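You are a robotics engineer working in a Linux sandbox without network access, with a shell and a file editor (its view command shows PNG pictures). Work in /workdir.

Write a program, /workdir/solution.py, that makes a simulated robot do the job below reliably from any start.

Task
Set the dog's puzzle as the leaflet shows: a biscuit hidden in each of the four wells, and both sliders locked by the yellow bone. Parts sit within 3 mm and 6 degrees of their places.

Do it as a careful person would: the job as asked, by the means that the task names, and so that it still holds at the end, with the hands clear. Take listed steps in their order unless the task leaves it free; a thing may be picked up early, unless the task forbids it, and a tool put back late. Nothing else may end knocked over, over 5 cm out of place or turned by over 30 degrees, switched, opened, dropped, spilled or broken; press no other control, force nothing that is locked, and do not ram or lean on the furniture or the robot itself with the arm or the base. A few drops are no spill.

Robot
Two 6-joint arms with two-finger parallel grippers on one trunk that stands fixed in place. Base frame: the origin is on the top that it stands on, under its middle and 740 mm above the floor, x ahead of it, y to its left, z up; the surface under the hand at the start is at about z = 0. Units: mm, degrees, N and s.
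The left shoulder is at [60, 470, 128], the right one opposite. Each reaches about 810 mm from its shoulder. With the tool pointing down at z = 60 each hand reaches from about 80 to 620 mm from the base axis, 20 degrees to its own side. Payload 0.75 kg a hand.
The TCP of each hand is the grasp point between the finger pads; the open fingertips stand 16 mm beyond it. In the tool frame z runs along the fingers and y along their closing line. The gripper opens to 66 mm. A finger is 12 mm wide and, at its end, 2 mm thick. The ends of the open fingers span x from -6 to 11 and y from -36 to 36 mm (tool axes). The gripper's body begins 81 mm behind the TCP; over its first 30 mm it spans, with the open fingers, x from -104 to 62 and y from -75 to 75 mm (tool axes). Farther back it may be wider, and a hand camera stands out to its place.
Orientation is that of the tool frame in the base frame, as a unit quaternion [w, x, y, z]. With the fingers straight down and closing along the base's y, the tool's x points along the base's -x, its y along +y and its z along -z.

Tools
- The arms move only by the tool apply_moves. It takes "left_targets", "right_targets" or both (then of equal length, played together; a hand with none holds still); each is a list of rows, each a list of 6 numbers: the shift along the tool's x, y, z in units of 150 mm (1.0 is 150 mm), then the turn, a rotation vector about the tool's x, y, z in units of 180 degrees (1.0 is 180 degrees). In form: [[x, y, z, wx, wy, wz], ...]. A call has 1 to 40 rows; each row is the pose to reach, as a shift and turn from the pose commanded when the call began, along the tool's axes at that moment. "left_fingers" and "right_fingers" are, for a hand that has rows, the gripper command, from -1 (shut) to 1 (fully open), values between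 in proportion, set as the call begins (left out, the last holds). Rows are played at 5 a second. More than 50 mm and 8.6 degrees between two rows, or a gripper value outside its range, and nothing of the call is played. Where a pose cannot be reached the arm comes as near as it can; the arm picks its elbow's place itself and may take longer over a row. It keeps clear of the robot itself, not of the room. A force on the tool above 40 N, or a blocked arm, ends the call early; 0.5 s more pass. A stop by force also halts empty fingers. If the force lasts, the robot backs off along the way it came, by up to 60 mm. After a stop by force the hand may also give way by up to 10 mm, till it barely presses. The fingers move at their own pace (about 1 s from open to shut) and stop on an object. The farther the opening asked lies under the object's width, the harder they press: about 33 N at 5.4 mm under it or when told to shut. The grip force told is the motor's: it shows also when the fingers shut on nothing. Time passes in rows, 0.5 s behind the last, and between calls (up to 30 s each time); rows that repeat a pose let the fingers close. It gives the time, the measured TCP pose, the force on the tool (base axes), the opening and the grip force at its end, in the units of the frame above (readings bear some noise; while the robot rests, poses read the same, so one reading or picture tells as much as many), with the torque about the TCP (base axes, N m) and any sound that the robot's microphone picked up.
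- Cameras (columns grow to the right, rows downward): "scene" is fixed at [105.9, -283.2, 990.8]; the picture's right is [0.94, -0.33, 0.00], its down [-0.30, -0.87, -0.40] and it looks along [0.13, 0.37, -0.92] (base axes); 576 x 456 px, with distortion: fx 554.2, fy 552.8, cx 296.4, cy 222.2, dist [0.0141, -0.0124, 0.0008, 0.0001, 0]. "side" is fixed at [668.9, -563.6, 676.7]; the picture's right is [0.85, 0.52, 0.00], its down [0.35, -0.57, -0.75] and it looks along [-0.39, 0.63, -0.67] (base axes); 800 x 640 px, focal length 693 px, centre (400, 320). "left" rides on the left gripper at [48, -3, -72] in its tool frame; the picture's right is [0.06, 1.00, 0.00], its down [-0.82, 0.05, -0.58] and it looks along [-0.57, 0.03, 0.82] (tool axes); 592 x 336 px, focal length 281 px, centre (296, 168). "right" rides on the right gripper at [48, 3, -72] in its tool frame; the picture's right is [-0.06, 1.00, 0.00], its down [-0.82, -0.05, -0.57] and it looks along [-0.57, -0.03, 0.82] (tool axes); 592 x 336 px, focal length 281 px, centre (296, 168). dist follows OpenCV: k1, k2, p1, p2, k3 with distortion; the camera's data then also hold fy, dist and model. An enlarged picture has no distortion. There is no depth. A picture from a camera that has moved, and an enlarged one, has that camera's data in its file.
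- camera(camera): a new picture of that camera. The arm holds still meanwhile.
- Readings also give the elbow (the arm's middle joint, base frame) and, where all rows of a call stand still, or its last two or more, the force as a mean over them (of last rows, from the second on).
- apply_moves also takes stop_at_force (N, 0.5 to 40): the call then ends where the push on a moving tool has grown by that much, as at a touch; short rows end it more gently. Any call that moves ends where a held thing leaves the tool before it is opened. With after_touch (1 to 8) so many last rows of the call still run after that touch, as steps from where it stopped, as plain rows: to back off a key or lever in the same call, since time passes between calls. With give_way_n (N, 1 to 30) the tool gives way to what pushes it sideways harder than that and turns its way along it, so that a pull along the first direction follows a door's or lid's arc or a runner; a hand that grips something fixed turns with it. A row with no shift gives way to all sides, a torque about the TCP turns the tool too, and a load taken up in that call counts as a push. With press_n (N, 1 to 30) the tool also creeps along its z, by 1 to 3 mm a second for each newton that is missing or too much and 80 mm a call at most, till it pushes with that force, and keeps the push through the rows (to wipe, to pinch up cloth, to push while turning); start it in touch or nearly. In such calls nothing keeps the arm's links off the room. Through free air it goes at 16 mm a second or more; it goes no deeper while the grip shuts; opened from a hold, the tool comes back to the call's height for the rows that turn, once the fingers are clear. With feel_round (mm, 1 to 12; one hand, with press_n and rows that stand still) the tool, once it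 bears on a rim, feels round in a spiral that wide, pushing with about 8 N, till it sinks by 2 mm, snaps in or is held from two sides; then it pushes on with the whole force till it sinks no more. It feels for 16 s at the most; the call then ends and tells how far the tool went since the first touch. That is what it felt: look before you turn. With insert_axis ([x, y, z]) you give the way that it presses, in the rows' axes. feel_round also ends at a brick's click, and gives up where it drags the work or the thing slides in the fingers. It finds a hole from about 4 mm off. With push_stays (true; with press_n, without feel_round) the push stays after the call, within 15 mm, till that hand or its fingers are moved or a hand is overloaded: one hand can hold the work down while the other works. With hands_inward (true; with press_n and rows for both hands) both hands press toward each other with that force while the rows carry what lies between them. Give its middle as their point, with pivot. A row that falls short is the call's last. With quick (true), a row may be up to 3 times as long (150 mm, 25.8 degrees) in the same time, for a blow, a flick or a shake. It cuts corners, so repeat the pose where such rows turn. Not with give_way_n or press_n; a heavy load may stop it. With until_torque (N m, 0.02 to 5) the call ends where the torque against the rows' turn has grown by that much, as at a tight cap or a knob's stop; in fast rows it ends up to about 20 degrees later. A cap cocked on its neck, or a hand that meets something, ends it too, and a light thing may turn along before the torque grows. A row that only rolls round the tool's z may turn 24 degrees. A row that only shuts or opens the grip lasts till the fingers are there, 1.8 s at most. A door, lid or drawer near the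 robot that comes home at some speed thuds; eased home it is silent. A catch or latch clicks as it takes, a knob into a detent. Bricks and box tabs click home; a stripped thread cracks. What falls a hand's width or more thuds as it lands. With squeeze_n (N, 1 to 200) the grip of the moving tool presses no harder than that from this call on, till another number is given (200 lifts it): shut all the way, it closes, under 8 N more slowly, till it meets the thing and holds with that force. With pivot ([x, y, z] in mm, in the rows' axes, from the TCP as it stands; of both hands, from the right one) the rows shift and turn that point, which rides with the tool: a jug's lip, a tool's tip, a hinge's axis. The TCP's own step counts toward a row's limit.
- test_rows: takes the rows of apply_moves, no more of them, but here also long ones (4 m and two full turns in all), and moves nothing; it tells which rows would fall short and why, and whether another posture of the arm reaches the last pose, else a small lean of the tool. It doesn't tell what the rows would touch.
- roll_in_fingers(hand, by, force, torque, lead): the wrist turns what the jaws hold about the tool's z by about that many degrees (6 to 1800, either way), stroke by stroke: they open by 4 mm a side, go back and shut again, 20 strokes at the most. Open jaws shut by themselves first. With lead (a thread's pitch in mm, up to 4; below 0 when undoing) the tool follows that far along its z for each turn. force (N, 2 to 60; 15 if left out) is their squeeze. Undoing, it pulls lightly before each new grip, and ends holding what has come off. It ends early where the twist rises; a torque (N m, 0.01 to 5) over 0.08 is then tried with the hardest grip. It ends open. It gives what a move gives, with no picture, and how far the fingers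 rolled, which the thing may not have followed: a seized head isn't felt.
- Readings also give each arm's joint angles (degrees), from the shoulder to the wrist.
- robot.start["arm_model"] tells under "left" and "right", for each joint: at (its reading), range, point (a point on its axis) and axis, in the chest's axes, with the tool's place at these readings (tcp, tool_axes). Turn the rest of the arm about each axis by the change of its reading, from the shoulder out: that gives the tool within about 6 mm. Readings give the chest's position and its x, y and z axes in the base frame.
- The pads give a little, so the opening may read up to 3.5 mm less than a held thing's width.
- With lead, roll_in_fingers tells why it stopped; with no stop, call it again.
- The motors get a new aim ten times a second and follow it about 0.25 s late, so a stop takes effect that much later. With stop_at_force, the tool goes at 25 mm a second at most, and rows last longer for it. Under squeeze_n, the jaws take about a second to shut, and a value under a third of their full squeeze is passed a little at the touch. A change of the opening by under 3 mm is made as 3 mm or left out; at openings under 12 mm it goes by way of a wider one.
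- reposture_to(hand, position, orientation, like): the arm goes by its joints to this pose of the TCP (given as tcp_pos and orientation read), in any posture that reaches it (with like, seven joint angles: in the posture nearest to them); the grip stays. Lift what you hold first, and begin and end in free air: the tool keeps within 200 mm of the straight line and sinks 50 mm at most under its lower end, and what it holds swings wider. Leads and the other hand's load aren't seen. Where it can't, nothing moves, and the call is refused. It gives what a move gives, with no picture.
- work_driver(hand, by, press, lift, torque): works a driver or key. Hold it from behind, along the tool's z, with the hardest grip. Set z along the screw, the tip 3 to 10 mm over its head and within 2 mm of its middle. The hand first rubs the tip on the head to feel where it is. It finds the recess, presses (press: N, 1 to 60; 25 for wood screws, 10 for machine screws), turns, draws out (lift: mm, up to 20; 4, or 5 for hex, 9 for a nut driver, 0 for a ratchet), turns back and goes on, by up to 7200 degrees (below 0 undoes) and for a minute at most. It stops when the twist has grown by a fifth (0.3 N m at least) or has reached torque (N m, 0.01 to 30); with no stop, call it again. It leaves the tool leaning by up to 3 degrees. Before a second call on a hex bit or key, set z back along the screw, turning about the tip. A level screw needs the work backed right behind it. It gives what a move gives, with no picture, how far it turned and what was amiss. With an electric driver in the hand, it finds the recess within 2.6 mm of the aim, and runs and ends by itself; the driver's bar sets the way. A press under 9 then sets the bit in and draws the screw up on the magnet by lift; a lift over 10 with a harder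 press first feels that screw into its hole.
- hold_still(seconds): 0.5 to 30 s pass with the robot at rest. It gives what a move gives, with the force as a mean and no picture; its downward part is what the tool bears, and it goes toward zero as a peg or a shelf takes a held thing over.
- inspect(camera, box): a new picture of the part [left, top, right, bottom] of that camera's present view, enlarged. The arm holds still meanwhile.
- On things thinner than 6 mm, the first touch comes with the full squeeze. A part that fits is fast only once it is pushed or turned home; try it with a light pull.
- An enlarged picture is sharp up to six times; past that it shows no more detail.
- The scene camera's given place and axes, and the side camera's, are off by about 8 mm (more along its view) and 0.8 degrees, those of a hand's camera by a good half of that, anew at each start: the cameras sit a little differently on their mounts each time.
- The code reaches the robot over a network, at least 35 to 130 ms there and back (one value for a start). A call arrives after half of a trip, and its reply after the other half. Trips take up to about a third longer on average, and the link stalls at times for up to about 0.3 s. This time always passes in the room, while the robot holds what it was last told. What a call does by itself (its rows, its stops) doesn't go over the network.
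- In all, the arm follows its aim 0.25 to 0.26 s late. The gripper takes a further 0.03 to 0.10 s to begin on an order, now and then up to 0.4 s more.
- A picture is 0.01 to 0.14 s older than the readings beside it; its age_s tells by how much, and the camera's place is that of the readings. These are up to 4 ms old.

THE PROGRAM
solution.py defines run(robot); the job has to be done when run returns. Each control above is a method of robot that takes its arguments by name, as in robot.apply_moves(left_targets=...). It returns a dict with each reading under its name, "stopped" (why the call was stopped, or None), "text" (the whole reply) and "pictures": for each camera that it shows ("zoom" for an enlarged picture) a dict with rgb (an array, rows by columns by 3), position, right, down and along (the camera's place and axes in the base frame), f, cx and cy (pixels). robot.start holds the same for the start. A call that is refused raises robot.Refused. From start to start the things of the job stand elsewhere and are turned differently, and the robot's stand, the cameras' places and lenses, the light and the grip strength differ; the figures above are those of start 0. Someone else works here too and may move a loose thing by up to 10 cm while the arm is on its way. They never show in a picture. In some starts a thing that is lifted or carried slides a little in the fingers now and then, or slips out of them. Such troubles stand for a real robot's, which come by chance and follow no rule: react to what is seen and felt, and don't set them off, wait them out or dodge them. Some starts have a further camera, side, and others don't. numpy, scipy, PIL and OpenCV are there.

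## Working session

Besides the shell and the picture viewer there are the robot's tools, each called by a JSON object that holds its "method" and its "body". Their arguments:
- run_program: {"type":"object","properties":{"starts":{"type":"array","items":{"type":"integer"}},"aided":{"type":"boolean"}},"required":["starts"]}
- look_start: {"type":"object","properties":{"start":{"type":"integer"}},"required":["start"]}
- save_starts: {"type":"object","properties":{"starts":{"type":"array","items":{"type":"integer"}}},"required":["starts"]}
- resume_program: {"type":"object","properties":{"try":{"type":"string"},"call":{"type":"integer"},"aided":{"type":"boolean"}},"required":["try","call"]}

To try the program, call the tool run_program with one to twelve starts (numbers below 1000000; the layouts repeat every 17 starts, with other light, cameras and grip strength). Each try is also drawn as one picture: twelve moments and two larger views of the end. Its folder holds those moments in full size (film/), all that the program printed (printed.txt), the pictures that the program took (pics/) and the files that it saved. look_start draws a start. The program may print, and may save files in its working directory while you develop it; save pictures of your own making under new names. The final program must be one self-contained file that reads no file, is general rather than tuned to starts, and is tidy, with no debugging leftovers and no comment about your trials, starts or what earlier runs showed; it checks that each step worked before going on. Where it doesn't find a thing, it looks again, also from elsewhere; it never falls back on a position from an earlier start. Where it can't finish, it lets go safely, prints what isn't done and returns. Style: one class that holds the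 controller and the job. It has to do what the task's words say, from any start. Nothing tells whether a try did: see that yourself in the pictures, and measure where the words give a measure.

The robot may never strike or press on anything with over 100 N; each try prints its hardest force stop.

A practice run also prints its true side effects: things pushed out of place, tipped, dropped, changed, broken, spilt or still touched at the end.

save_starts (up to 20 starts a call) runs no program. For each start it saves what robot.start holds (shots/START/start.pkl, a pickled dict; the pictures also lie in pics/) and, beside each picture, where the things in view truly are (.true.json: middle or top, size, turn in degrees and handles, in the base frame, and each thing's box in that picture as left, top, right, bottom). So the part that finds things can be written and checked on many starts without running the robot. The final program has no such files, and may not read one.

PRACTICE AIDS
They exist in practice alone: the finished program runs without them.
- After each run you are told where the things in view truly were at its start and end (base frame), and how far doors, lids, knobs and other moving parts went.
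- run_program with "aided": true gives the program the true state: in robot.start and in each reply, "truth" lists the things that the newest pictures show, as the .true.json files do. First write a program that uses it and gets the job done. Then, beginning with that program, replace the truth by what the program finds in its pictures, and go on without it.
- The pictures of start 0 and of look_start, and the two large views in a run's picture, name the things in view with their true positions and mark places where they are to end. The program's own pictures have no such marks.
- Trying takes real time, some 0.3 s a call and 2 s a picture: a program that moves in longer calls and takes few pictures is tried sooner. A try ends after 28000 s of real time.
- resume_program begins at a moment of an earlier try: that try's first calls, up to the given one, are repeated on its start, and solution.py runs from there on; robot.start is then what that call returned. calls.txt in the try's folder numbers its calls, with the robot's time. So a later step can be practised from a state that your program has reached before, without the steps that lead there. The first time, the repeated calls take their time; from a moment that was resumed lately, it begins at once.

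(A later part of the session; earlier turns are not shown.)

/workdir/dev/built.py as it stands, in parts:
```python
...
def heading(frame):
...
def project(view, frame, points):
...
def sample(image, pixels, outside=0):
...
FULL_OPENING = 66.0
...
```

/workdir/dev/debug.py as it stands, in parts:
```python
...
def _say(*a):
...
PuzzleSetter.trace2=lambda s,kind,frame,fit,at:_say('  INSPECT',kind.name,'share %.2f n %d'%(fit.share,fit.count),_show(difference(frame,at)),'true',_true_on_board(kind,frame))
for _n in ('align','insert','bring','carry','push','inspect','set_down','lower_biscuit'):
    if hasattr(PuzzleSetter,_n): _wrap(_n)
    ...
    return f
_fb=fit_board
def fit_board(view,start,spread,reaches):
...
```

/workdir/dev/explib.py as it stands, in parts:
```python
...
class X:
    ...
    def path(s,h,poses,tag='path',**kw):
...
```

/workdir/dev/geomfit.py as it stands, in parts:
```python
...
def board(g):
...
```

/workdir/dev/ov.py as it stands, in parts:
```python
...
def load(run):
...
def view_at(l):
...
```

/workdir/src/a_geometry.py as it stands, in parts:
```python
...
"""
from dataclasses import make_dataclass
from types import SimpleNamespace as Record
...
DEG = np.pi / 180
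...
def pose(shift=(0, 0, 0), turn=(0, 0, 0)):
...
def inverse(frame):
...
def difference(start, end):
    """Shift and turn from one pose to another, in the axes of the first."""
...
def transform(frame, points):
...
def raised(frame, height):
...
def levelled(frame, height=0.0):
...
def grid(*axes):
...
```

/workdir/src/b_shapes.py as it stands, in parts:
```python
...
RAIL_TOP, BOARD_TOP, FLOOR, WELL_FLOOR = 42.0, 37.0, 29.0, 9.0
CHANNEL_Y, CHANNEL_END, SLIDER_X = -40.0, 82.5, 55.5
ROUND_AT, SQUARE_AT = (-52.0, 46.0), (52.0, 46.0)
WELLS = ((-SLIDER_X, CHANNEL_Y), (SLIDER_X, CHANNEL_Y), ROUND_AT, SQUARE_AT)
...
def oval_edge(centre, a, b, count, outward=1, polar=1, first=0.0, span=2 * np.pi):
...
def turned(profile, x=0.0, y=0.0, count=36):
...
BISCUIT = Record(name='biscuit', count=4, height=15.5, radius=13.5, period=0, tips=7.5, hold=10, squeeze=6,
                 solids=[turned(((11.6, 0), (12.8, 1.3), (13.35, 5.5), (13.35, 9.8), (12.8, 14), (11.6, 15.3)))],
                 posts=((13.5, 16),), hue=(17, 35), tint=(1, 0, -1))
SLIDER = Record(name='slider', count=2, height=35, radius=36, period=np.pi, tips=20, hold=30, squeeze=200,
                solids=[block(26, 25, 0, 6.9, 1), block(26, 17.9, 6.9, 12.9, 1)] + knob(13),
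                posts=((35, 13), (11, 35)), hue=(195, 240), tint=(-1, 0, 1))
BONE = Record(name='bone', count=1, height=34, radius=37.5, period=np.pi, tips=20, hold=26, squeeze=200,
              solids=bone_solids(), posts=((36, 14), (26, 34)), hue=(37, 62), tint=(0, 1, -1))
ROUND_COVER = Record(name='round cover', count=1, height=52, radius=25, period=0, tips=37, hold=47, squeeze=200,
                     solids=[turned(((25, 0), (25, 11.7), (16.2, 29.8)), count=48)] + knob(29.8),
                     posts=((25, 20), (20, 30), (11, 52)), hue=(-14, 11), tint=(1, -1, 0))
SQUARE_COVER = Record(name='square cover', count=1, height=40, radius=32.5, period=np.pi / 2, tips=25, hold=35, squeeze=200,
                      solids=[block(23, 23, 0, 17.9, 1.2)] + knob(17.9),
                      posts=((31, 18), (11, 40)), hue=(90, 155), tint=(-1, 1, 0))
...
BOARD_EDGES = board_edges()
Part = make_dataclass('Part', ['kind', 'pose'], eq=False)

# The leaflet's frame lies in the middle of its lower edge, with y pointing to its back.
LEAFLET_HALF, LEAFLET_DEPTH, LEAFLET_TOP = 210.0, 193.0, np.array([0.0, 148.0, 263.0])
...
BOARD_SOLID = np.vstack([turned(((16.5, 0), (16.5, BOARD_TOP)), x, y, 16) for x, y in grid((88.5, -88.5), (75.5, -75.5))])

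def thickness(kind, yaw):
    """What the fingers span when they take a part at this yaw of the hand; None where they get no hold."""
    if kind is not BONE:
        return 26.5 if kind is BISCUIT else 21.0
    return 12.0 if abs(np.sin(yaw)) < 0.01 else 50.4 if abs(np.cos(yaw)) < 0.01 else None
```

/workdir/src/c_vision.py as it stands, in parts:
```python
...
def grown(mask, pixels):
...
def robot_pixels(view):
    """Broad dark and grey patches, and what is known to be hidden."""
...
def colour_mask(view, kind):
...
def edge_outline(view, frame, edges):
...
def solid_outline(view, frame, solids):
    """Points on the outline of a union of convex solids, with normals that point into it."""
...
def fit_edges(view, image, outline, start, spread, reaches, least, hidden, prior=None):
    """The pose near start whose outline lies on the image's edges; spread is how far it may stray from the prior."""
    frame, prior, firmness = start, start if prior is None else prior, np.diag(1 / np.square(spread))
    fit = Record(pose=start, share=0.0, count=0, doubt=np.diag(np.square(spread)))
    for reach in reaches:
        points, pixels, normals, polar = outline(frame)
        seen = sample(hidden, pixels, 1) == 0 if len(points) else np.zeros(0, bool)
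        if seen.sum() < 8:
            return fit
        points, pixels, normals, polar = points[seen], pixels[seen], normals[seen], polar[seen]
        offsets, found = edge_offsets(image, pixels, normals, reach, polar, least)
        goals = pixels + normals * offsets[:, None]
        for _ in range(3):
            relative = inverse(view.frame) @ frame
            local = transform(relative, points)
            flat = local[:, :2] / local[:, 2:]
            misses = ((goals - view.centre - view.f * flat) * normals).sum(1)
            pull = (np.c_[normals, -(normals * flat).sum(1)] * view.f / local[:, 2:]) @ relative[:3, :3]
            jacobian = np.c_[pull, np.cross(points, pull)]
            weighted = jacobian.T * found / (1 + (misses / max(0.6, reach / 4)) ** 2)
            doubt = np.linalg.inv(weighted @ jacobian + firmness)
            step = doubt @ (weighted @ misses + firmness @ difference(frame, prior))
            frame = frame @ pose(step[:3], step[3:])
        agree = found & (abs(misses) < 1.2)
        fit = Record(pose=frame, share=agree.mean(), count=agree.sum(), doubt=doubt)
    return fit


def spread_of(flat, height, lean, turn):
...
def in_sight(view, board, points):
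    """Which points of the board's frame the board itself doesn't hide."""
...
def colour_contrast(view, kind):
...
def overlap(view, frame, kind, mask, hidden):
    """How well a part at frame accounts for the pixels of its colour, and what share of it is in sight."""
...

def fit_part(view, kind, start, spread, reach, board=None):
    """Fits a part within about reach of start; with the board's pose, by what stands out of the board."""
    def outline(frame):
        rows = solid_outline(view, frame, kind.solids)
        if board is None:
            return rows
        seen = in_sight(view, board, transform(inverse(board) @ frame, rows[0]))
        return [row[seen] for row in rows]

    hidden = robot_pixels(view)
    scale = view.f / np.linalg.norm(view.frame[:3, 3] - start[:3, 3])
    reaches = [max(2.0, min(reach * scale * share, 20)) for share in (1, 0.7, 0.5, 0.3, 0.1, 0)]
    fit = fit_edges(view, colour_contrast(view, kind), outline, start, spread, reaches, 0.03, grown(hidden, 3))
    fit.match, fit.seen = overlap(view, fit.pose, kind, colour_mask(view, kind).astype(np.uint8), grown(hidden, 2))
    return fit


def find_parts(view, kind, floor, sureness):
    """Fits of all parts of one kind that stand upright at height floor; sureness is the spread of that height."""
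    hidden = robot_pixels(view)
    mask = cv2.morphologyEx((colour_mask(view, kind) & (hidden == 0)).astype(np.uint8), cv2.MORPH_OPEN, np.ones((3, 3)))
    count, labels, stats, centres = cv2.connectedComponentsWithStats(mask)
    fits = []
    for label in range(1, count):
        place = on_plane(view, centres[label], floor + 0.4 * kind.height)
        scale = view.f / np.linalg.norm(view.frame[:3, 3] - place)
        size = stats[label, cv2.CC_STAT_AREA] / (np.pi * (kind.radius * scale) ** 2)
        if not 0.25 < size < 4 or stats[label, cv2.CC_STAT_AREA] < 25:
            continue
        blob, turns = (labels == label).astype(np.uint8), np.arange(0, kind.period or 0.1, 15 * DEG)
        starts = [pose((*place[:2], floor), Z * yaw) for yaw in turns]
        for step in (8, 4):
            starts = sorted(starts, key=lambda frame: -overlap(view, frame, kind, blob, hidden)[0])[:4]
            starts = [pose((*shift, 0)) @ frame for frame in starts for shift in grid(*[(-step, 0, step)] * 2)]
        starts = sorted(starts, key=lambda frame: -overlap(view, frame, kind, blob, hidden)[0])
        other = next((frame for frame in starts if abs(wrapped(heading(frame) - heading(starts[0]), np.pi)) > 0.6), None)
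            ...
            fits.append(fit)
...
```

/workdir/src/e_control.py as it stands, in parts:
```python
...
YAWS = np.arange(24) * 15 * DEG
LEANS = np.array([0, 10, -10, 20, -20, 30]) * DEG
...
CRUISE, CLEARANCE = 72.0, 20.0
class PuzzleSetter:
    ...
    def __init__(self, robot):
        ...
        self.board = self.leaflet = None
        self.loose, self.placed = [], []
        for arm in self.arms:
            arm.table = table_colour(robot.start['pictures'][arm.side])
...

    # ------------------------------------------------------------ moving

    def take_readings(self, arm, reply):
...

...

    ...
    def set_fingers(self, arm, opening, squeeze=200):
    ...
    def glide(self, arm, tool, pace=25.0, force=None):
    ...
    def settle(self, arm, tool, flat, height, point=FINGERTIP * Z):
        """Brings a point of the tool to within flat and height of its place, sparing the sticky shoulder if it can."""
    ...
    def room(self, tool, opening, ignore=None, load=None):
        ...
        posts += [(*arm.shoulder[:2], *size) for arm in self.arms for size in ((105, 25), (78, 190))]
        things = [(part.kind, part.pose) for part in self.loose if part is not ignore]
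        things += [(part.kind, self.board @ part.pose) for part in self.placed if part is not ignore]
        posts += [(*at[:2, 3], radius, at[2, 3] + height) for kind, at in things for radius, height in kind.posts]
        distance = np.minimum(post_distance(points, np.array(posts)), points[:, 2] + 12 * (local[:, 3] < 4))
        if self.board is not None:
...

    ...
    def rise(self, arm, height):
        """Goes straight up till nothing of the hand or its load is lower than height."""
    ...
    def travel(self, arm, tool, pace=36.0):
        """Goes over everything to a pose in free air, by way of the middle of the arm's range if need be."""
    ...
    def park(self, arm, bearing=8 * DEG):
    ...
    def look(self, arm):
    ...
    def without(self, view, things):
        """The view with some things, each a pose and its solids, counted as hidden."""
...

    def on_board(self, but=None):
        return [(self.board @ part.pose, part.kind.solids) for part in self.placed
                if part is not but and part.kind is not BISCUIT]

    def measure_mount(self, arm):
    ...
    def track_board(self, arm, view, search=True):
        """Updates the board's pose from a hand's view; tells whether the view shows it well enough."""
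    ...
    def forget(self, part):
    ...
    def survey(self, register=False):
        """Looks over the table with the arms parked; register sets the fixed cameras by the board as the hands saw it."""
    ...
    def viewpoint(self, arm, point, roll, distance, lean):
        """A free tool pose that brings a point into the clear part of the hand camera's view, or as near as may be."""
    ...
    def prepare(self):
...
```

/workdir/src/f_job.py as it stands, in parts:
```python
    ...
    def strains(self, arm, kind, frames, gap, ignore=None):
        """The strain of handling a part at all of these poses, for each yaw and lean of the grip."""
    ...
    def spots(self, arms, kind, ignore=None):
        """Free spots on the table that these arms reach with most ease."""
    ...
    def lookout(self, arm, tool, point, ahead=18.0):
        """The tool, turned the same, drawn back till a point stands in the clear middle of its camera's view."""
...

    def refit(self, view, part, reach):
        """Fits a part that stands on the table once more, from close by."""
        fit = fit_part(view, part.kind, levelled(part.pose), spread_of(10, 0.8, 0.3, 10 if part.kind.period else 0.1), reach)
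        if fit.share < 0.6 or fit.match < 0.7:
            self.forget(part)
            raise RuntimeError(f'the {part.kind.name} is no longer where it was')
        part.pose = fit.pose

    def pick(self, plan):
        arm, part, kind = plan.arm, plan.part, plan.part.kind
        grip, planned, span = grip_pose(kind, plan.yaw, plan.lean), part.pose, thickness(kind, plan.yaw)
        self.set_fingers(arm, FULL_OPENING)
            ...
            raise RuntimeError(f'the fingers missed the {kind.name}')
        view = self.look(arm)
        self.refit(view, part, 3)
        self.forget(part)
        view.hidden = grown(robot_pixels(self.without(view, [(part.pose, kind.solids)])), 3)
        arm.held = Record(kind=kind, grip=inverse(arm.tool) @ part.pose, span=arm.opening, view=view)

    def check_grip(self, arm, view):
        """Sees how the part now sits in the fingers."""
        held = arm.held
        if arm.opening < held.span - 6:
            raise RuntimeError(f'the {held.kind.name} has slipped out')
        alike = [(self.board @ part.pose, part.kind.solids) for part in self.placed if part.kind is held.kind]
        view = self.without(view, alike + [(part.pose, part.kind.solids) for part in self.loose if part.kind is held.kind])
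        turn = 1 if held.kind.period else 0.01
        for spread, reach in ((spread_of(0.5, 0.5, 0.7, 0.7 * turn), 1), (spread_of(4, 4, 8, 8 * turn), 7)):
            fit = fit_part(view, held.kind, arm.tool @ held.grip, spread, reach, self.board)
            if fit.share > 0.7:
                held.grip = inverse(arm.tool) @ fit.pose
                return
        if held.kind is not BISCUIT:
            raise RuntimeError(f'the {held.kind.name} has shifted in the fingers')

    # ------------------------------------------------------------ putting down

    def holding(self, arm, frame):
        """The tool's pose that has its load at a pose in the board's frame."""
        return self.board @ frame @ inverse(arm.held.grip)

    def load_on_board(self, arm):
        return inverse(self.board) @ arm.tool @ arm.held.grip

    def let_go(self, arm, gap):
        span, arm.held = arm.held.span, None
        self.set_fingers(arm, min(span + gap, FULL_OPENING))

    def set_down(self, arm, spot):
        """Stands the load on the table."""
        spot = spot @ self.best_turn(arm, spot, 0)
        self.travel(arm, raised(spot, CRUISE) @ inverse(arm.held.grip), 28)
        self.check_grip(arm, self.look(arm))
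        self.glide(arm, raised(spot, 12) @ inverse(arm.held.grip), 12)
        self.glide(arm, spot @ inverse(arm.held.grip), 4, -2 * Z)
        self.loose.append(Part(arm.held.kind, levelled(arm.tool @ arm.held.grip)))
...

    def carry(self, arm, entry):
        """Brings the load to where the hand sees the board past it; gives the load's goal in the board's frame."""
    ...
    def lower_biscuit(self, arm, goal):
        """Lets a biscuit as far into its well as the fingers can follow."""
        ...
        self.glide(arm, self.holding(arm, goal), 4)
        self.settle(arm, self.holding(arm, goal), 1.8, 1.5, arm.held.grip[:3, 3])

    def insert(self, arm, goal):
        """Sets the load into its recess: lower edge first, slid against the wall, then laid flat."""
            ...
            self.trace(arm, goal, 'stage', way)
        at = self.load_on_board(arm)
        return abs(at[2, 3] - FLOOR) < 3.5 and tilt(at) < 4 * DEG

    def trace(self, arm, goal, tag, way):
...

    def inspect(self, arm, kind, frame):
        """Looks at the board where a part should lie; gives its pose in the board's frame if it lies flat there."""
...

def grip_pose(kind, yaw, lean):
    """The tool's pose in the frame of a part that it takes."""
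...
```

```bash
cd /workdir && cp -r src src_v2 && python3 - <<'EOF'
import re
p='src/c_vision.py'; s=open(p).read()
old=s[s.index('def fit_part(view'):s.index('def find_parts(')]
new='''def standing_out(view, frame, rows, board):
    """Those rows of an outline that the board doesn't hide."""
    seen = slice(None) if board is None else in_sight(view, board, transform(inverse(board) @ frame, rows[0]))
    return [row[seen] for row in rows]


def fit_part(view, kind, start, spread, reach, board=None):
    """Fits a part within about reach of start; with the board's pose, by what stands out of the board."""
    def outline(frame):
        return standing_out(view, frame, solid_outline(view, frame, kind.solids), board)

    hidden = robot_pixels(view)
    scale = view.f / np.linalg.norm(view.frame[:3, 3] - start[:3, 3])
    reaches = [max(2.0, min(reach * scale * share, 20)) for share in (1, 0.7, 0.5, 0.3, 0.1, 0)]
    fit = fit_edges(view, colour_contrast(view, kind), outline, start, spread, reaches, 0.03, grown(hidden, 3))
    fit.match, fit.seen = overlap(view, fit.pose, kind, colour_mask(view, kind).astype(np.uint8), grown(hidden, 2))
    return fit


def fit_biscuit(view, starts, spread, reaches):
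    """The best fit of a biscuit's outline by any change of colour, as it is much like the board's wood."""
    def outline(frame):
        *rows, polar = solid_outline(view, frame, BISCUIT.solids)
        return (*rows, 0 * polar)

    hidden = grown(view.hidden, 3)
    return max((fit_edges(view, view.rgb, outline, start, spread, reaches, 0.04, hidden) for start in starts),
               key=lambda fit: fit.share)


def fit_biscuit_in_well(view, board, well):
    """The best fit of the rim of a biscuit's top, for one that lies flat in a well."""
    rim = oval_edge((0, 0, 15), 12.2, 12.2, 40, -1)

    def outline(frame):
        return standing_out(view, frame, edge_outline(view, frame, rim), board)

    hidden = grown(view.hidden, 3)
    fits = [fit_edges(view, view.rgb, outline, board @ well @ pose(shift), spread_of(2.5, 0.2, 0.2, 0.1), (3, 2, 2),
                      0.05, hidden) for shift in (0 * X, *turned(((2.2, 0),), count=6))]
    return max(fits, key=lambda fit: fit.count)


'''
s=s.replace(old,new); open(p,'w').write(s)

p='src/b_shapes.py'; s=open(p).read()
s=s.replace("""Part = make_dataclass('Part', ['kind', 'pose'], eq=False)
""","""Part = make_dataclass('Part', ['kind', 'pose'], eq=False)
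Place = make_dataclass('Place', ['kind', 'name', 'rest', 'entry', 'part'], eq=False)
""")
s=s.replace('''def thickness(kind, yaw):''','''def leaflet_places():
    """The places in the board's frame, in the leaflet's order; a part is put in at entry and ends at rest."""
    def place(kind, name, rest, entry=None):
        return Place(kind, name, pose(rest), pose(entry or rest), None)

    gap = (0, CHANNEL_Y, FLOOR)
    names = ('first slider', 'second slider', 'round cover', 'square cover')
    return [*(place(BISCUIT, f'biscuit under the {name}', (*at, WELL_FLOOR), (*at, FLOOR + 2))
              for name, at in zip(names, WELLS)),
            *(place(SLIDER, name, (*at, FLOOR), gap) for name, at in zip(names[:2], WELLS)),
            place(BONE, 'bone', gap),
            place(ROUND_COVER, names[2], (*ROUND_AT, FLOOR)),
            place(SQUARE_COVER, names[3], (*SQUARE_AT, FLOOR))]


def thickness(kind, yaw):''')
open(p,'w').write(s)

p='src/e_control.py'; s=open(p).read()
s=s.replace("""        self.loose, self.placed = [], []
""","""        self.loose, self.places = [], leaflet_places()
""")
s=s.replace("""    # ------------------------------------------------------------ moving
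""","""    @property
    def placed(self):
        return [place.part for place in self.places if place.part]

    def things(self, but=None):
        \"\"\"Kind and pose of each part that lies open on the table or the board.\"\"\"
        return [(part.kind, part.pose) for part in self.loose if part is not but] + \\
            [(part.kind, self.board @ part.pose) for part in self.placed if part is not but and part.kind is not BISCUIT]

    # ------------------------------------------------------------ moving
""")
s=s.replace("""        things = [(part.kind, part.pose) for part in self.loose if part is not ignore]
        things += [(part.kind, self.board @ part.pose) for part in self.placed if part is not ignore]
        posts += [(*at[:2, 3], radius, at[2, 3] + height) for kind, at in things for radius, height in kind.posts]
""","""        posts += [(*at[:2, 3], radius, at[2, 3] + height) for kind, at in self.things(ignore) for radius, height in kind.posts]
""")
s=s.replace("""    def on_board(self, but=None):
        return [(self.board @ part.pose, part.kind.solids) for part in self.placed
                if part is not but and part.kind is not BISCUIT]
""","""    def on_board(self):
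        return [(self.board @ part.pose, part.kind.solids) for part in self.placed if part.kind is not BISCUIT]

    def singled_out(self, view, kind, frame, but=None):
        \"\"\"The view without the things that stand before a part at frame or may be mistaken for it.\"\"\"
        def distance(at):
            return np.linalg.norm(at[:2, 3] - view.frame[:2, 3])

        things = [(at, other.solids) for other, at in self.things(but) if other is kind or distance(at) < distance(frame)]
        if kind is BISCUIT and frame[2, 3] < 4:
            things.append((self.board, [BOARD_SOLID]))
        return self.without(view, things)
""")
open(p,'w').write(s)

p='src/f_job.py'; s=open(p).read()
a=s.index('    def refit(self'); b=s.index('    def pick(self')
s=s[:a]+'''    def refit(self, view, part, reach):
        """Fits a part that stands on the table once more, from close by."""
        kind = part.kind
        fit = fit_part(self.singled_out(view, kind, part.pose, part), kind, levelled(part.pose),
                       spread_of(10, 0.8, 0.3, 10 if kind.period else 0.1), reach, self.board)
        if fit.share < 0.6 or fit.match < 0.6:
            self.forget(part)
            raise RuntimeError(f'the {kind.name} is no longer where it was')
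        part.pose = fit.pose

'''+s[b:]
a=s.index('    def check_grip(self'); b=s.index('    # ------------------------------------------------------------ putting down')
s=s[:a]+'''    def check_grip(self, arm, view):
        """Sees how the part now sits in the fingers."""
        held, frame = arm.held, arm.tool @ arm.held.grip
        if arm.opening < held.span - 6:
            raise RuntimeError(f'the {held.kind.name} has slipped out')
        if held.kind is BISCUIT:
            fit = fit_biscuit(view, [frame], spread_of(0.15, 0.15, 0.2, 0.01), (2, 2))
            if fit.share < 0.7:
                starts = [arm.tool @ pose(shift) @ held.grip for shift in grid(range(-6, 7, 2), (0,), range(-2, 9, 2))]
                fit = fit_biscuit(view, starts, spread_of(0.7, 0.7, 3, 0.01), (4, 2, 2))
        else:
            view, turn = self.singled_out(view, held.kind, frame), 1 if held.kind.period else 0.01
            fit = fit_part(view, held.kind, frame, spread_of(0.5, 0.5, 0.7, 0.7 * turn), 1, self.board)
            if fit.share < 0.7:
                fit = fit_part(view, held.kind, frame, spread_of(4, 4, 8, 8 * turn), 7, self.board)
        if fit.share >= 0.7:
            held.grip = inverse(arm.tool) @ fit.pose
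        elif held.kind is not BISCUIT:
            raise RuntimeError(f'the {held.kind.name} has shifted in the fingers')

    def check_load(self, arm):
        """Looks at the load and the board; gives the load's pose in the board's frame."""
        view = self.look(arm)
        self.check_grip(arm, view)
        self.track_board(arm, view, search=False)
        return inverse(self.board) @ arm.tool @ arm.held.grip

'''+s[b:]
s=s.replace('''            view = self.look(arm)
            self.check_grip(arm, view)
            self.track_board(arm, view, search=False)
            miss = difference(self.load_on_board(arm), frame)
''','''            miss = difference(self.check_load(arm), frame)
''')
s=s.replace('''        self.settle(arm, self.holding(arm, goal), 1.8, 1.5, arm.held.grip[:3, 3])
''','''        for _ in range(3):
            self.settle(arm, self.holding(arm, goal), 1.0, 1.5, arm.held.grip[:3, 3])
            if np.linalg.norm((self.check_load(arm) - goal)[:2, 3]) < 1.3:
                break
        self.trace(arm, goal, 'release', None)
''')
s=s.replace('''        at = self.load_on_board(arm)
        return abs''','''        at = self.check_load(arm)
        self.trace(arm, goal, 'seen', way)
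        return abs''')
a=s.index('    def inspect(self'); b=s.index('def grip_pose(')
s=s[:a]+'''    def sighted(self, view, place, frame):
        """The pose, in the board's frame, of a part that lies flat at about frame; None if the view shows none."""
        kind = place.kind
        view = self.singled_out(view, kind, self.board @ frame, place.part)
        if kind is BISCUIT:
            fit = fit_biscuit_in_well(view, self.board, frame)
        else:
            spread = spread_of(0.7, 0.3, 0.3, 1 if kind.period else 0.1) + 4 * np.eye(6)[0] * (kind is SLIDER)
            fit = fit_part(view, kind, self.board @ frame, spread, 4 if kind is SLIDER else 2.5, self.board)
        at = inverse(self.board) @ fit.pose
        self.trace2(kind, frame, fit, at)
        return at if fit.share > 0.55 and fit.count >= (10 if kind is BISCUIT else 30) else None

    def trace2(self, kind, frame, fit, at):
        pass

    def inspect(self, arm, place, frame):
        """Makes sure that a part lies in the board at about frame, looking from other sides if need be."""
        place.part = Part(place.kind, frame)
        self.rise(arm, CRUISE)
        self.set_fingers(arm, FULL_OPENING)
        for roll in (None, 0, 60, -60):
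            point = transform(self.board, frame[:3, 3] + Z * place.kind.height / 2)
            tool = self.lookout(arm, arm.tool, point) if roll is None else self.viewpoint(arm, point, roll * DEG, 120, 0)
            if tool is not None:
                self.travel(arm, tool, 20)
                view = self.look(arm)
                at = self.sighted(view, place, frame) if self.track_board(arm, view) else None
                if at is not None:
                    place.part.pose = at
                    return
        place.part = None
        raise RuntimeError(f'the {place.name} does not lie in its place')

    def push(self, place):
        """Pushes a slider along the channel to its end, by its knob, with shut fingers."""
        slider, way = place.part, np.sign(place.rest[0, 3])
        start, end = (pose((x, CHANNEL_Y, FLOOR)) for x in (slider.pose[0, 3] - 27 * way, place.rest[0, 3] - 15 * way))
        tables = [self.strains(arm, SLIDER, [self.board @ start, self.board @ end], -21, slider) + 3 * arm.parked
                  + 2 * np.sin(2 * YAWS[:, None]) ** 2 for arm in self.arms]
        k, i, j = np.unravel_index(np.argmin(tables), np.shape(tables))
        if tables[k][i, j] == np.inf:
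            raise RuntimeError(f'neither hand can push the {place.name}')
        arm, grip = self.arms[k], grip_pose(SLIDER, YAWS[i], LEANS[j])
        self.travel(arm, self.lookout(arm, self.board @ start @ grip, transform(self.board, start[:3, 3])))
        if not self.track_board(arm, self.look(arm)):
            raise RuntimeError('the board is out of sight')
        self.set_fingers(arm, 0)
        self.travel(arm, self.board @ raised(start, 26) @ grip, 14)
        self.settle(arm, self.board @ raised(start, 24) @ grip, 2, 4)
        self.glide(arm, self.board @ start @ grip, 7)
        self.settle(arm, self.board @ start @ grip, 2.5, 2.5)
        self.glide(arm, self.board @ end @ grip, 6)
        self.settle(arm, self.board @ end @ grip, 1.8, 4)
        self.glide(arm, self.board @ pose(-5 * way * X) @ raised(end, 12) @ grip, 7)
        self.inspect(arm, place, place.rest)

    def bring(self, places):
        """Takes a loose part to one of some places of its kind, or at least nearer."""
        kind = places[0].kind
        plan = self.plan(kind, places)
        arm, place = plan.arm, plan.place
        self.pick(plan)
        if place is None:
            self.set_down(arm, plan.spot)
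            return
        goal = self.carry(arm, place.entry)
        if kind is BISCUIT:
            self.lower_biscuit(arm, goal)
        else:
            for _ in range(3):
                if self.insert(arm, goal):
                    break
                self.rise(arm, RAIL_TOP + 15)
            else:
                raise RuntimeError(f'the {kind.name} does not go in')
        self.let_go(arm, 7 if kind is BISCUIT else 12)
        self.inspect(arm, place, place.rest if kind is BISCUIT else place.entry)

    # ------------------------------------------------------------ the job

    def undone(self):
        return [place for place in self.places
                if place.part is None or place.kind is SLIDER and abs(place.part.pose[0, 3]) < SLIDER_X - 1]

    def take_step(self):
        place = self.undone()[0]
        if place.part:
            self.push(place)
            return
        if len(self.loose) + len(self.placed) < len(self.places):
            self.survey()
        if not any(part.kind is place.kind for part in self.loose):
            raise LookupError(f'a {place.kind.name} is not to be found')
        self.bring([other for other in self.undone() if other.kind is BISCUIT] or [place])

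    def free_hands(self):
        """After a setback: stands any load on the table, opens the fingers and lifts them clear."""
        for arm in self.arms:
            if arm.held and arm.opening < arm.held.span - 6:
                arm.held = None
            if arm.held:
                self.rise(arm, CRUISE)
                self.set_down(arm, self.spots([arm], arm.held.kind)[0])
            elif not arm.parked:
                self.set_fingers(arm, min(arm.opening + 8, FULL_OPENING))
                self.rise(arm, CRUISE)

    def run(self):
        self.prepare()
        setbacks = 0
        while self.undone() and setbacks < 12:
            try:
                if setbacks:
                    self.free_hands()
                self.take_step()
            except RuntimeError as setback:
                print(setback)
                setbacks += 1
            except LookupError as setback:
                print(setback)
                break
        for arm in self.arms:
            self.park(arm)


'''+s[b:]
s=s.replace('''        self.travel(arm, raised(spot, CRUISE) @ inverse(arm.held.grip), 28)
        self.check_grip(arm, self.look(arm))
''','''        self.travel(arm, raised(spot, CRUISE) @ inverse(arm.held.grip), 28)
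        with suppress(RuntimeError):
            self.check_grip(arm, self.look(arm))
''')
s=s.replace('''            if setbacks:
                    self.free_hands()''','''            if shaken:
                    self.free_hands()
                    shaken = False''').replace("        setbacks = 0\n","        setbacks, shaken = 0, False\n").replace("                setbacks += 1\n","                setbacks, shaken = setbacks + 1, True\n")
open(p,'w').write(s)
p='src/a_geometry.py'; s=open(p).read()
s=s.replace("from dataclasses","from contextlib import suppress\nfrom dataclasses"); open(p,'w').write(s)
p='dev/debug.py'; s=open(p).read()
s=s.replace("('align','insert',","('take_step','free_hands','align','insert',")
s=s.replace("_fb=fit_board","""_fbi=fit_biscuit
def fit_biscuit(view,starts,spread,reaches):
    f=_fbi(view,starts,spread,reaches); _say('      fitbis',len(starts),'share %.2f n %d'%(f.share,f.count)); return f
_fb=fit_board""")
open(p,'w').write(s)
EOF
grep -n "shaken" src/f_job.py; python3 build.py dev/debug.py
```

```text
352:        setbacks, shaken = 0, False
355:                if shaken:
357:                    shaken = False
361:                setbacks, shaken = setbacks + 1, True
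1551 lines
```

{"method": "run_program", "body": {"starts": [1,2,3,4,5,6], "aided": true}}

```text
start 1: the program ran to its end; ended at 629 s after 445 calls; force stops 0; side effects: none; picture: runs/013_start1/film.png
truly, at the start (base frame, mm): dog puzzle board middle [352.0, 49.0, 21.0], turned 12.0 degrees; dog biscuit middle [307.0, -190.0, 8.0], turned 6.0 degrees; dog biscuit middle [252.0, -252.0, 8.0], turned -2.0 degrees; dog biscuit middle [-2.0, -146.0, 8.0], turned 12.0 degrees; dog biscuit middle [4.0, -205.0, 8.0], turned 139.0 degrees; blue slider middle [108.0, -156.0, 18.0], turned 151.0 degrees; blue slider middle [82.0, 304.0, 18.0], turned 2.0 degrees; yellow bone block middle [198.0, 274.0, 17.0], turned 86.0 degrees; red round cover middle [151.0, 90.0, 26.0], turned 155.0 degrees; green square cover middle [378.0, -196.0, 20.0], turned -8.0 degrees
truly, at the end (base frame, mm): dog puzzle board middle [353.0, 50.0, 21.0], turned 12.0 degrees; dog biscuit middle [394.0, 105.0, 17.0], turned 163.0 degrees; blue slider middle [416.0, 23.0, 47.0], turned -168.0 degrees; blue slider middle [307.0, -1.0, 47.0], turned -168.0 degrees; yellow bone block middle [360.0, 11.0, 46.0], turned 13.0 degrees; red round cover middle [292.0, 85.0, 55.0], turned 167.0 degrees; green square cover middle [378.0, -196.0, 20.0], turned -8.0 degrees
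the square cover is not where it was
the square cover is not where it was
the square cover is not where it was
the square cover is not where it was
the square cover is not where it was
the square cover is not where it was
the square cover is not where it was
the square cover is not where it was
the square cover is not where it was
the square cover is not where it was
the square cover is not where it was
the square cover is not where it was
 445  628.6 END cpu 52

start 2: the program ran to its end; ended at 595 s after 409 calls; force stops 0; side effects: none; picture: runs/013_start2/film.png
truly, at the start (base frame, mm): dog puzzle board middle [350.0, 9.0, 21.0], turned 170.0 degrees; dog biscuit middle [374.0, -197.0, 8.0], turned -108.0 degrees; dog biscuit middle [214.0, -271.0, 8.0], turned 128.0 degrees; dog biscuit middle [157.0, -223.0, 8.0], turned 46.0 degrees; dog biscuit middle [4.0, -251.0, 8.0], turned 93.0 degrees; blue slider middle [47.0, -135.0, 18.0], turned -99.0 degrees; blue slider middle [-5.0, 225.0, 18.0], turned -141.0 degrees; yellow bone block middle [352.0, 239.0, 17.0], turned -126.0 degrees; red round cover middle [135.0, -29.0, 26.0], turned 115.0 degrees; green square cover middle [219.0, -164.0, 20.0], turned 78.0 degrees
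truly, at the end (base frame, mm): dog puzzle board middle [350.0, 8.0, 21.0], turned 169.0 degrees; dog biscuit middle [290.0, -27.0, 17.0], turned 114.0 degrees; blue slider middle [303.0, 59.0, 47.0], turned 169.0 degrees; blue slider middle [413.0, 36.0, 47.0], turned -11.0 degrees; yellow bone block middle [359.0, 48.0, 46.0], turned -11.0 degrees; red round cover middle [392.0, -47.0, 55.0], turned 87.0 degrees; green square cover middle [219.0, -164.0, 20.0], turned 78.0 degrees
the square cover is not where it was
the square cover is not where it was
the square cover is not where it was
the square cover is not where it was
the square cover is not where it was
the square cover is not where it was
the square cover is not where it was
the square cover is not where it was
the square cover is not where it was
the square cover is not where it was
the square cover is not where it was
the square cover is not where it was
 409  594.6 END cpu 49

start 3: the program ran to its end; ended at 479 s after 357 calls; force stops 0; side effects: none; picture: runs/013_start3/film.png
truly, at the start (base frame, mm): dog puzzle board middle [193.0, 9.0, 21.0], turned 164.0 degrees; dog biscuit middle [121.0, 205.0, 8.0], turned 95.0 degrees; dog biscuit middle [125.0, 264.0, 8.0], turned -52.0 degrees; dog biscuit middle [229.0, 206.0, 8.0], turned 66.0 degrees; dog biscuit middle [208.0, 302.0, 8.0], turned 133.0 degrees; blue slider middle [306.0, 243.0, 18.0], turned 1.0 degrees; blue slider middle [251.0, -254.0, 18.0], turned -129.0 degrees; yellow bone block middle [284.0, -352.0, 17.0], turned 164.0 degrees; red round cover middle [405.0, -160.0, 26.0], turned 14.0 degrees; green square cover middle [347.0, 386.0, 20.0], turned 133.0 degrees; leaflet middle [563.0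, 181.0, 133.0], turned -71.0 degrees
truly, at the end (base frame, mm): dog puzzle board middle [195.0, 10.0, 21.0], turned 163.0 degrees; dog biscuit middle [259.0, 32.0, 17.0], turned 44.0 degrees; dog biscuit middle [153.0, 64.0, 17.0], turned -101.0 degrees; dog biscuit middle [131.0, -19.0, 17.0], turned 5.0 degrees; dog biscuit middle [231.0, -52.0, 17.0], turned 89.0 degrees; blue slider middle [260.0, 32.0, 47.0], turned -17.0 degrees; blue slider middle [154.0, 65.0, 47.0], turned 163.0 degrees; yellow bone block middle [207.0, 47.0, 46.0], turned 163.0 degrees; red round cover middle [231.0, -50.0, 55.0], turned -94.0 degrees; green square cover middle [131.0, -18.0, 49.0], turned 73.0 degrees
 357  478.7 END cpu 18

start 4: the program ran to its end; ended at 554 s after 392 calls; force stops 0; side effects: none; picture: runs/013_start4/film.png
truly, at the start (base frame, mm): dog puzzle board middle [213.0, -97.0, 21.0], turned -180.0 degrees; dog biscuit middle [355.0, 61.0, 8.0], turned 12.0 degrees; dog biscuit middle [285.0, 185.0, 8.0], turned 50.0 degrees; dog biscuit middle [432.0, 24.0, 8.0], turned -33.0 degrees; dog biscuit middle [388.0, 210.0, 8.0], turned -165.0 degrees; blue slider middle [463.0, 124.0, 18.0], turned -3.0 degrees; blue slider middle [340.0, -245.0, 18.0], turned 166.0 degrees; yellow bone block middle [132.0, -323.0, 17.0], turned -28.0 degrees; red round cover middle [242.0, -277.0, 26.0], turned 33.0 degrees; green square cover middle [316.0, 308.0, 20.0], turned -15.0 degrees; leaflet middle [631.0, -97.0, 133.0], turned -90.0 degrees
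truly, at the end (base frame, mm): dog puzzle board middle [213.0, -95.0, 21.0], turned -180.0 degrees; dog biscuit middle [161.0, -141.0, 17.0], turned 7.0 degrees; blue slider middle [157.0, -56.0, 47.0], turned 1.0 degrees; blue slider middle [269.0, -56.0, 47.0], turned -180.0 degrees; yellow bone block middle [213.0, -56.0, 46.0], turned 0.0 degrees; red round cover middle [265.0, -142.0, 55.0], turned 49.0 degrees; green square cover middle [160.0, -141.0, 49.0], turned 0.0 degrees
the biscuit is no longer where it was
the square cover is not where it was
the square cover is not where it was
 392  553.9 END cpu 27

start 5: the program ran to its end; ended at 515 s after 374 calls; force stops 0; side effects: none; picture: runs/013_start5/film.png
truly, at the start (base frame, mm): dog puzzle board middle [245.0, 10.0, 21.0], turned 137.0 degrees; dog biscuit middle [234.0, 221.0, 8.0], turned -103.0 degrees; dog biscuit middle [253.0, 272.0, 8.0], turned -14.0 degrees; dog biscuit middle [315.0, 250.0, 8.0], turned -86.0 degrees; dog biscuit middle [373.0, 280.0, 8.0], turned 67.0 degrees; blue slider middle [477.0, 101.0, 18.0], turned 114.0 degrees; blue slider middle [299.0, -316.0, 18.0], turned 159.0 degrees; yellow bone block middle [198.0, -230.0, 17.0], turned 177.0 degrees; red round cover middle [479.0, -200.0, 26.0], turned 169.0 degrees; green square cover middle [468.0, 314.0, 20.0], turned -37.0 degrees; leaflet middle [662.0, 50.0, 133.0], turned -82.0 degrees
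truly, at the end (base frame, mm): dog puzzle board middle [243.0, 9.0, 21.0], turned 137.0 degrees; dog biscuit middle [250.0, -59.0, 17.0], turned -120.0 degrees; dog biscuit middle [231.0, 75.0, 17.0], turned -44.0 degrees; dog biscuit middle [174.0, 11.0, 17.0], turned 32.0 degrees; dog biscuit middle [313.0, 0.0, 17.0], turned 137.0 degrees; blue slider middle [230.0, 77.0, 47.0], turned 137.0 degrees; blue slider middle [311.0, 1.0, 47.0], turned 137.0 degrees; yellow bone block middle [271.0, 37.0, 46.0], turned 137.0 degrees; red round cover middle [250.0, -60.0, 55.0], turned -144.0 degrees; green square cover middle [174.0, 12.0, 49.0], turned 47.0 degrees
the biscuit is no longer where it was
 374  514.6 END cpu 20

start 6: the program ran to its end; ended at 536 s after 364 calls; force stops 0; side effects: none; picture: runs/013_start6/film.png
truly, at the start (base frame, mm): dog puzzle board middle [235.0, -42.0, 21.0], turned 28.0 degrees; dog biscuit middle [186.0, 129.0, 8.0], turned -64.0 degrees; dog biscuit middle [148.0, 283.0, 8.0], turned -57.0 degrees; dog biscuit middle [322.0, 209.0, 8.0], turned 60.0 degrees; dog biscuit middle [291.0, 309.0, 8.0], turned 67.0 degrees; blue slider middle [438.0, 224.0, 18.0], turned 110.0 degrees; blue slider middle [304.0, -372.0, 18.0], turned 136.0 degrees; yellow bone block middle [493.0, -245.0, 17.0], turned 25.0 degrees; red round cover middle [210.0, -317.0, 26.0], turned -109.0 degrees; green square cover middle [359.0, 300.0, 20.0], turned -30.0 degrees; leaflet middle [640.0, 60.0, 133.0], turned -96.0 degrees
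truly, at the end (base frame, mm): dog puzzle board middle [234.0, -43.0, 21.0], turned 28.0 degrees; dog biscuit middle [164.0, -28.0, 17.0], turned -69.0 degrees; dog biscuit middle [256.0, 24.0, 17.0], turned 63.0 degrees; dog biscuit middle [302.0, -52.0, 17.0], turned 43.0 degrees; dog biscuit middle [203.0, -104.0, 17.0], turned 50.0 degrees; blue slider middle [303.0, -52.0, 47.0], turned 28.0 degrees; blue slider middle [204.0, -105.0, 47.0], turned 28.0 degrees; yellow bone block middle [252.0, -79.0, 46.0], turned 28.0 degrees; red round cover middle [167.0, -28.0, 55.0], turned 161.0 degrees; green square cover middle [259.0, 24.0, 49.0], turned -62.0 degrees
the biscuit is no longer where it was
 364  536.1 END cpu 21
```

```bash
cd /workdir && python3 dev/summ.py 013 | grep -v "is not where" | cut -c1-330; grep -m2 "SETBACK" runs/013_start1/trace.txt runs/013_start2/trace.txt; grep SETBACK runs/013_start4/trace.txt
```

```text
== 013_start1  445  628.6 END cpu 52
  45   83.2     grip change [0.0 0.3 -2.4 3.3 0.5 -0.0] 25.1 < biscuit right [1 -150] -> [>
 445  628.6 FINAL sl[-0.1 -0.3 0.5] tilt 0 yaw 0 | sl[0.5 0.5 0.5] tilt 0 yaw 0 | bo[-1.3 0.4 0.0] tilt 0 yaw 1 | ro[-0.4 0.9 0.0] tilt 0 yaw -0 | sq[-78.7 -291.8 -29.0] tilt 0 yaw -20 
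== 013_start2  409  594.6 END cpu 49
 409  594.6 FINAL sl[-1.0 0.5 0.5] tilt 0 yaw 0 | sl[0.4 -1.1 0.5] tilt 0 yaw 0 | bo[-1.2 -1.0 0.0] tilt 0 yaw 0 | ro[0.3 -0.0 0.0] tilt 0 yaw -0 | sq[43.8 147.8 -29.0] tilt 0 yaw -1 
== 013_start3  357  478.7 END cpu 18
 357  478.7 FINAL sl[-0.2 -0.0 0.5] tilt 0 yaw 0 | sl[-0.2 -0.6 0.5] tilt 0 yaw 0 | bo[-0.7 1.1 -0.0] tilt 0 yaw 0 | ro[0.0 0.9 -0.0] tilt 0 yaw 0 | sq[1.0 -0.5 -0.0] tilt 0 yaw 0 
== 013_start4  392  553.9 END cpu 27
  74  118.0 SETBACK in pick : the biscuit is no longer where it was < biscuit left [388 207] -> [>
  95  153.4     grip change [0.2 0.2 0.1 -2.5 3.6 0.0] 25.1 < biscuit left [315 210] -> [>
 392  553.9 FINAL sl[-0.5 1.0 0.5] tilt 0 yaw 0 | sl[0.5 1.0 0.5] tilt 0 yaw 1 | bo[0.0 1.0 0.0] tilt 0 yaw 0 | ro[0.0 1.0 0.0] tilt 0 yaw -0 | sq[1.0 0.0 0.0] tilt 0 yaw 0 
== 013_start5  374  514.6 END cpu 20
 110  157.2 SETBACK in pick : the biscuit is no longer where it was < biscuit left [379 279] -> [>
 334  449.2     grip change [1.4 -1.5 2.6 -0.0 -3.5 0.0] 18.5 < round cover right [485 -216>
 358  487.6     grip change [2.9 0.4 -2.9 -3.8 -0.6 -0.2] 17.1 < square cover left [473 311]>
 374  514.6 FINAL sl[0.3 -0.5 0.5] tilt 0 yaw 0 | sl[0.4 -0.9 0.5] tilt 0 yaw 0 | bo[-1.4 0.4 0.0] tilt 0 yaw 0 | ro[-0.2 -0.3 0.0] tilt 0 yaw -0 | sq[0.5 -1.1 0.0] tilt 0 yaw 0 
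== 013_start6  364  536.1 END cpu 21
 100  155.9 SETBACK in pick : the biscuit is no longer where it was < biscuit left [291 312] -> [>
 364  536.1 FINAL sl[-0.1 -0.7 0.5] tilt 0 yaw 0 | sl[1.2 -0.3 0.5] tilt 0 yaw 0 | bo[-1.0 -0.2 0.0] tilt 0 yaw 0 | ro[-0.1 -1.3 0.0] tilt 0 yaw 0 | sq[1.5 1.4 0.0] tilt 0 yaw 0 
runs/013_start1/trace.txt: 365  499.0 SETBACK in pick : the square cover is not where it was
runs/013_start1/trace.txt: 372  510.3 SETBACK in pick : the square cover is not where it was
runs/013_start2/trace.txt: 329  463.9 SETBACK in pick : the square cover is not where it was
runs/013_start2/trace.txt: 336  475.3 SETBACK in pick : the square cover is not where it was
  74  118.0 SETBACK in pick : the biscuit is no longer where it was
 343  478.3 SETBACK in pick : the square cover is not where it was
 350  492.4 SETBACK in pick : the square cover is not where it was
```

```bash
cd /workdir && python3 dev/ov.py 013_start1 365 013_start2 329 013_start4 343 && cat > /tmp/t.py <<'EOF'
import sys; sys.path.insert(0,'/workdir/dev')
from ov import *
import built
fp=built.fit_part
def f2(*a,**k):
    f=fp(*a,**k); print('   ',f.pose[:3,3],round(heading(f.pose)/DEG),'share %.2f match %.2f seen %.2f'%(f.share,f.match,f.seen)); return f
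built.fit_part=f2
for r,c in (('013_start1',365),('013_start2',329),('013_start4',343)):
    L,m=load(r); v,im=view_at(L[c]); print(r); find_parts(v,SQUARE_COVER,0,1)
    p=[p for n,p in L[c]['loose'] if n=='square cover'][0]; px=project(v,p,turned(((15,18),),count=6)); print(sample(v.hue,px),sample(v.saturation,px),sample(v.value,px))
EOF
python3 /tmp/t.py
```

```text
013_start1
    [ 384.68 -195.24   -1.08] -8 share 1.00 match 0.58 seen 0.95
    [ 384.68 -195.24   -1.08] 82 share 1.00 match 0.58 seen 0.95
[ 116.29  114.81  117.97  109.19  117.97  120.54] [ 0.20  0.20  0.29  0.34  0.26  0.57] [ 1.14  1.16  0.79  0.69  1.07  0.45]
013_start2
    [ 214.89 -167.24    0.30] -1 share 0.28 match 0.44 seen 0.88
    [ 218.39 -165.31   -0.73] 77 share 1.00 match 0.43 seen 0.96
[ 122.87  123.87  125.10  122.37  125.22  124.65] [ 0.27  0.23  0.31  0.44  0.21  0.48] [ 1.18  1.14  0.75  0.64  1.19  0.72]
013_start4
    [317.53 305.20  -1.56] 74 share 0.96 match 0.72 seen 0.97
    [317.51 305.01  -1.67] -16 share 0.99 match 0.72 seen 0.98
[ 120.12  115.65  117.68  117.51  120.86  122.43] [ 0.33  0.47  0.25  0.22  0.27  0.54] [ 1.09  0.58  1.22  1.27  1.11  0.60]
```

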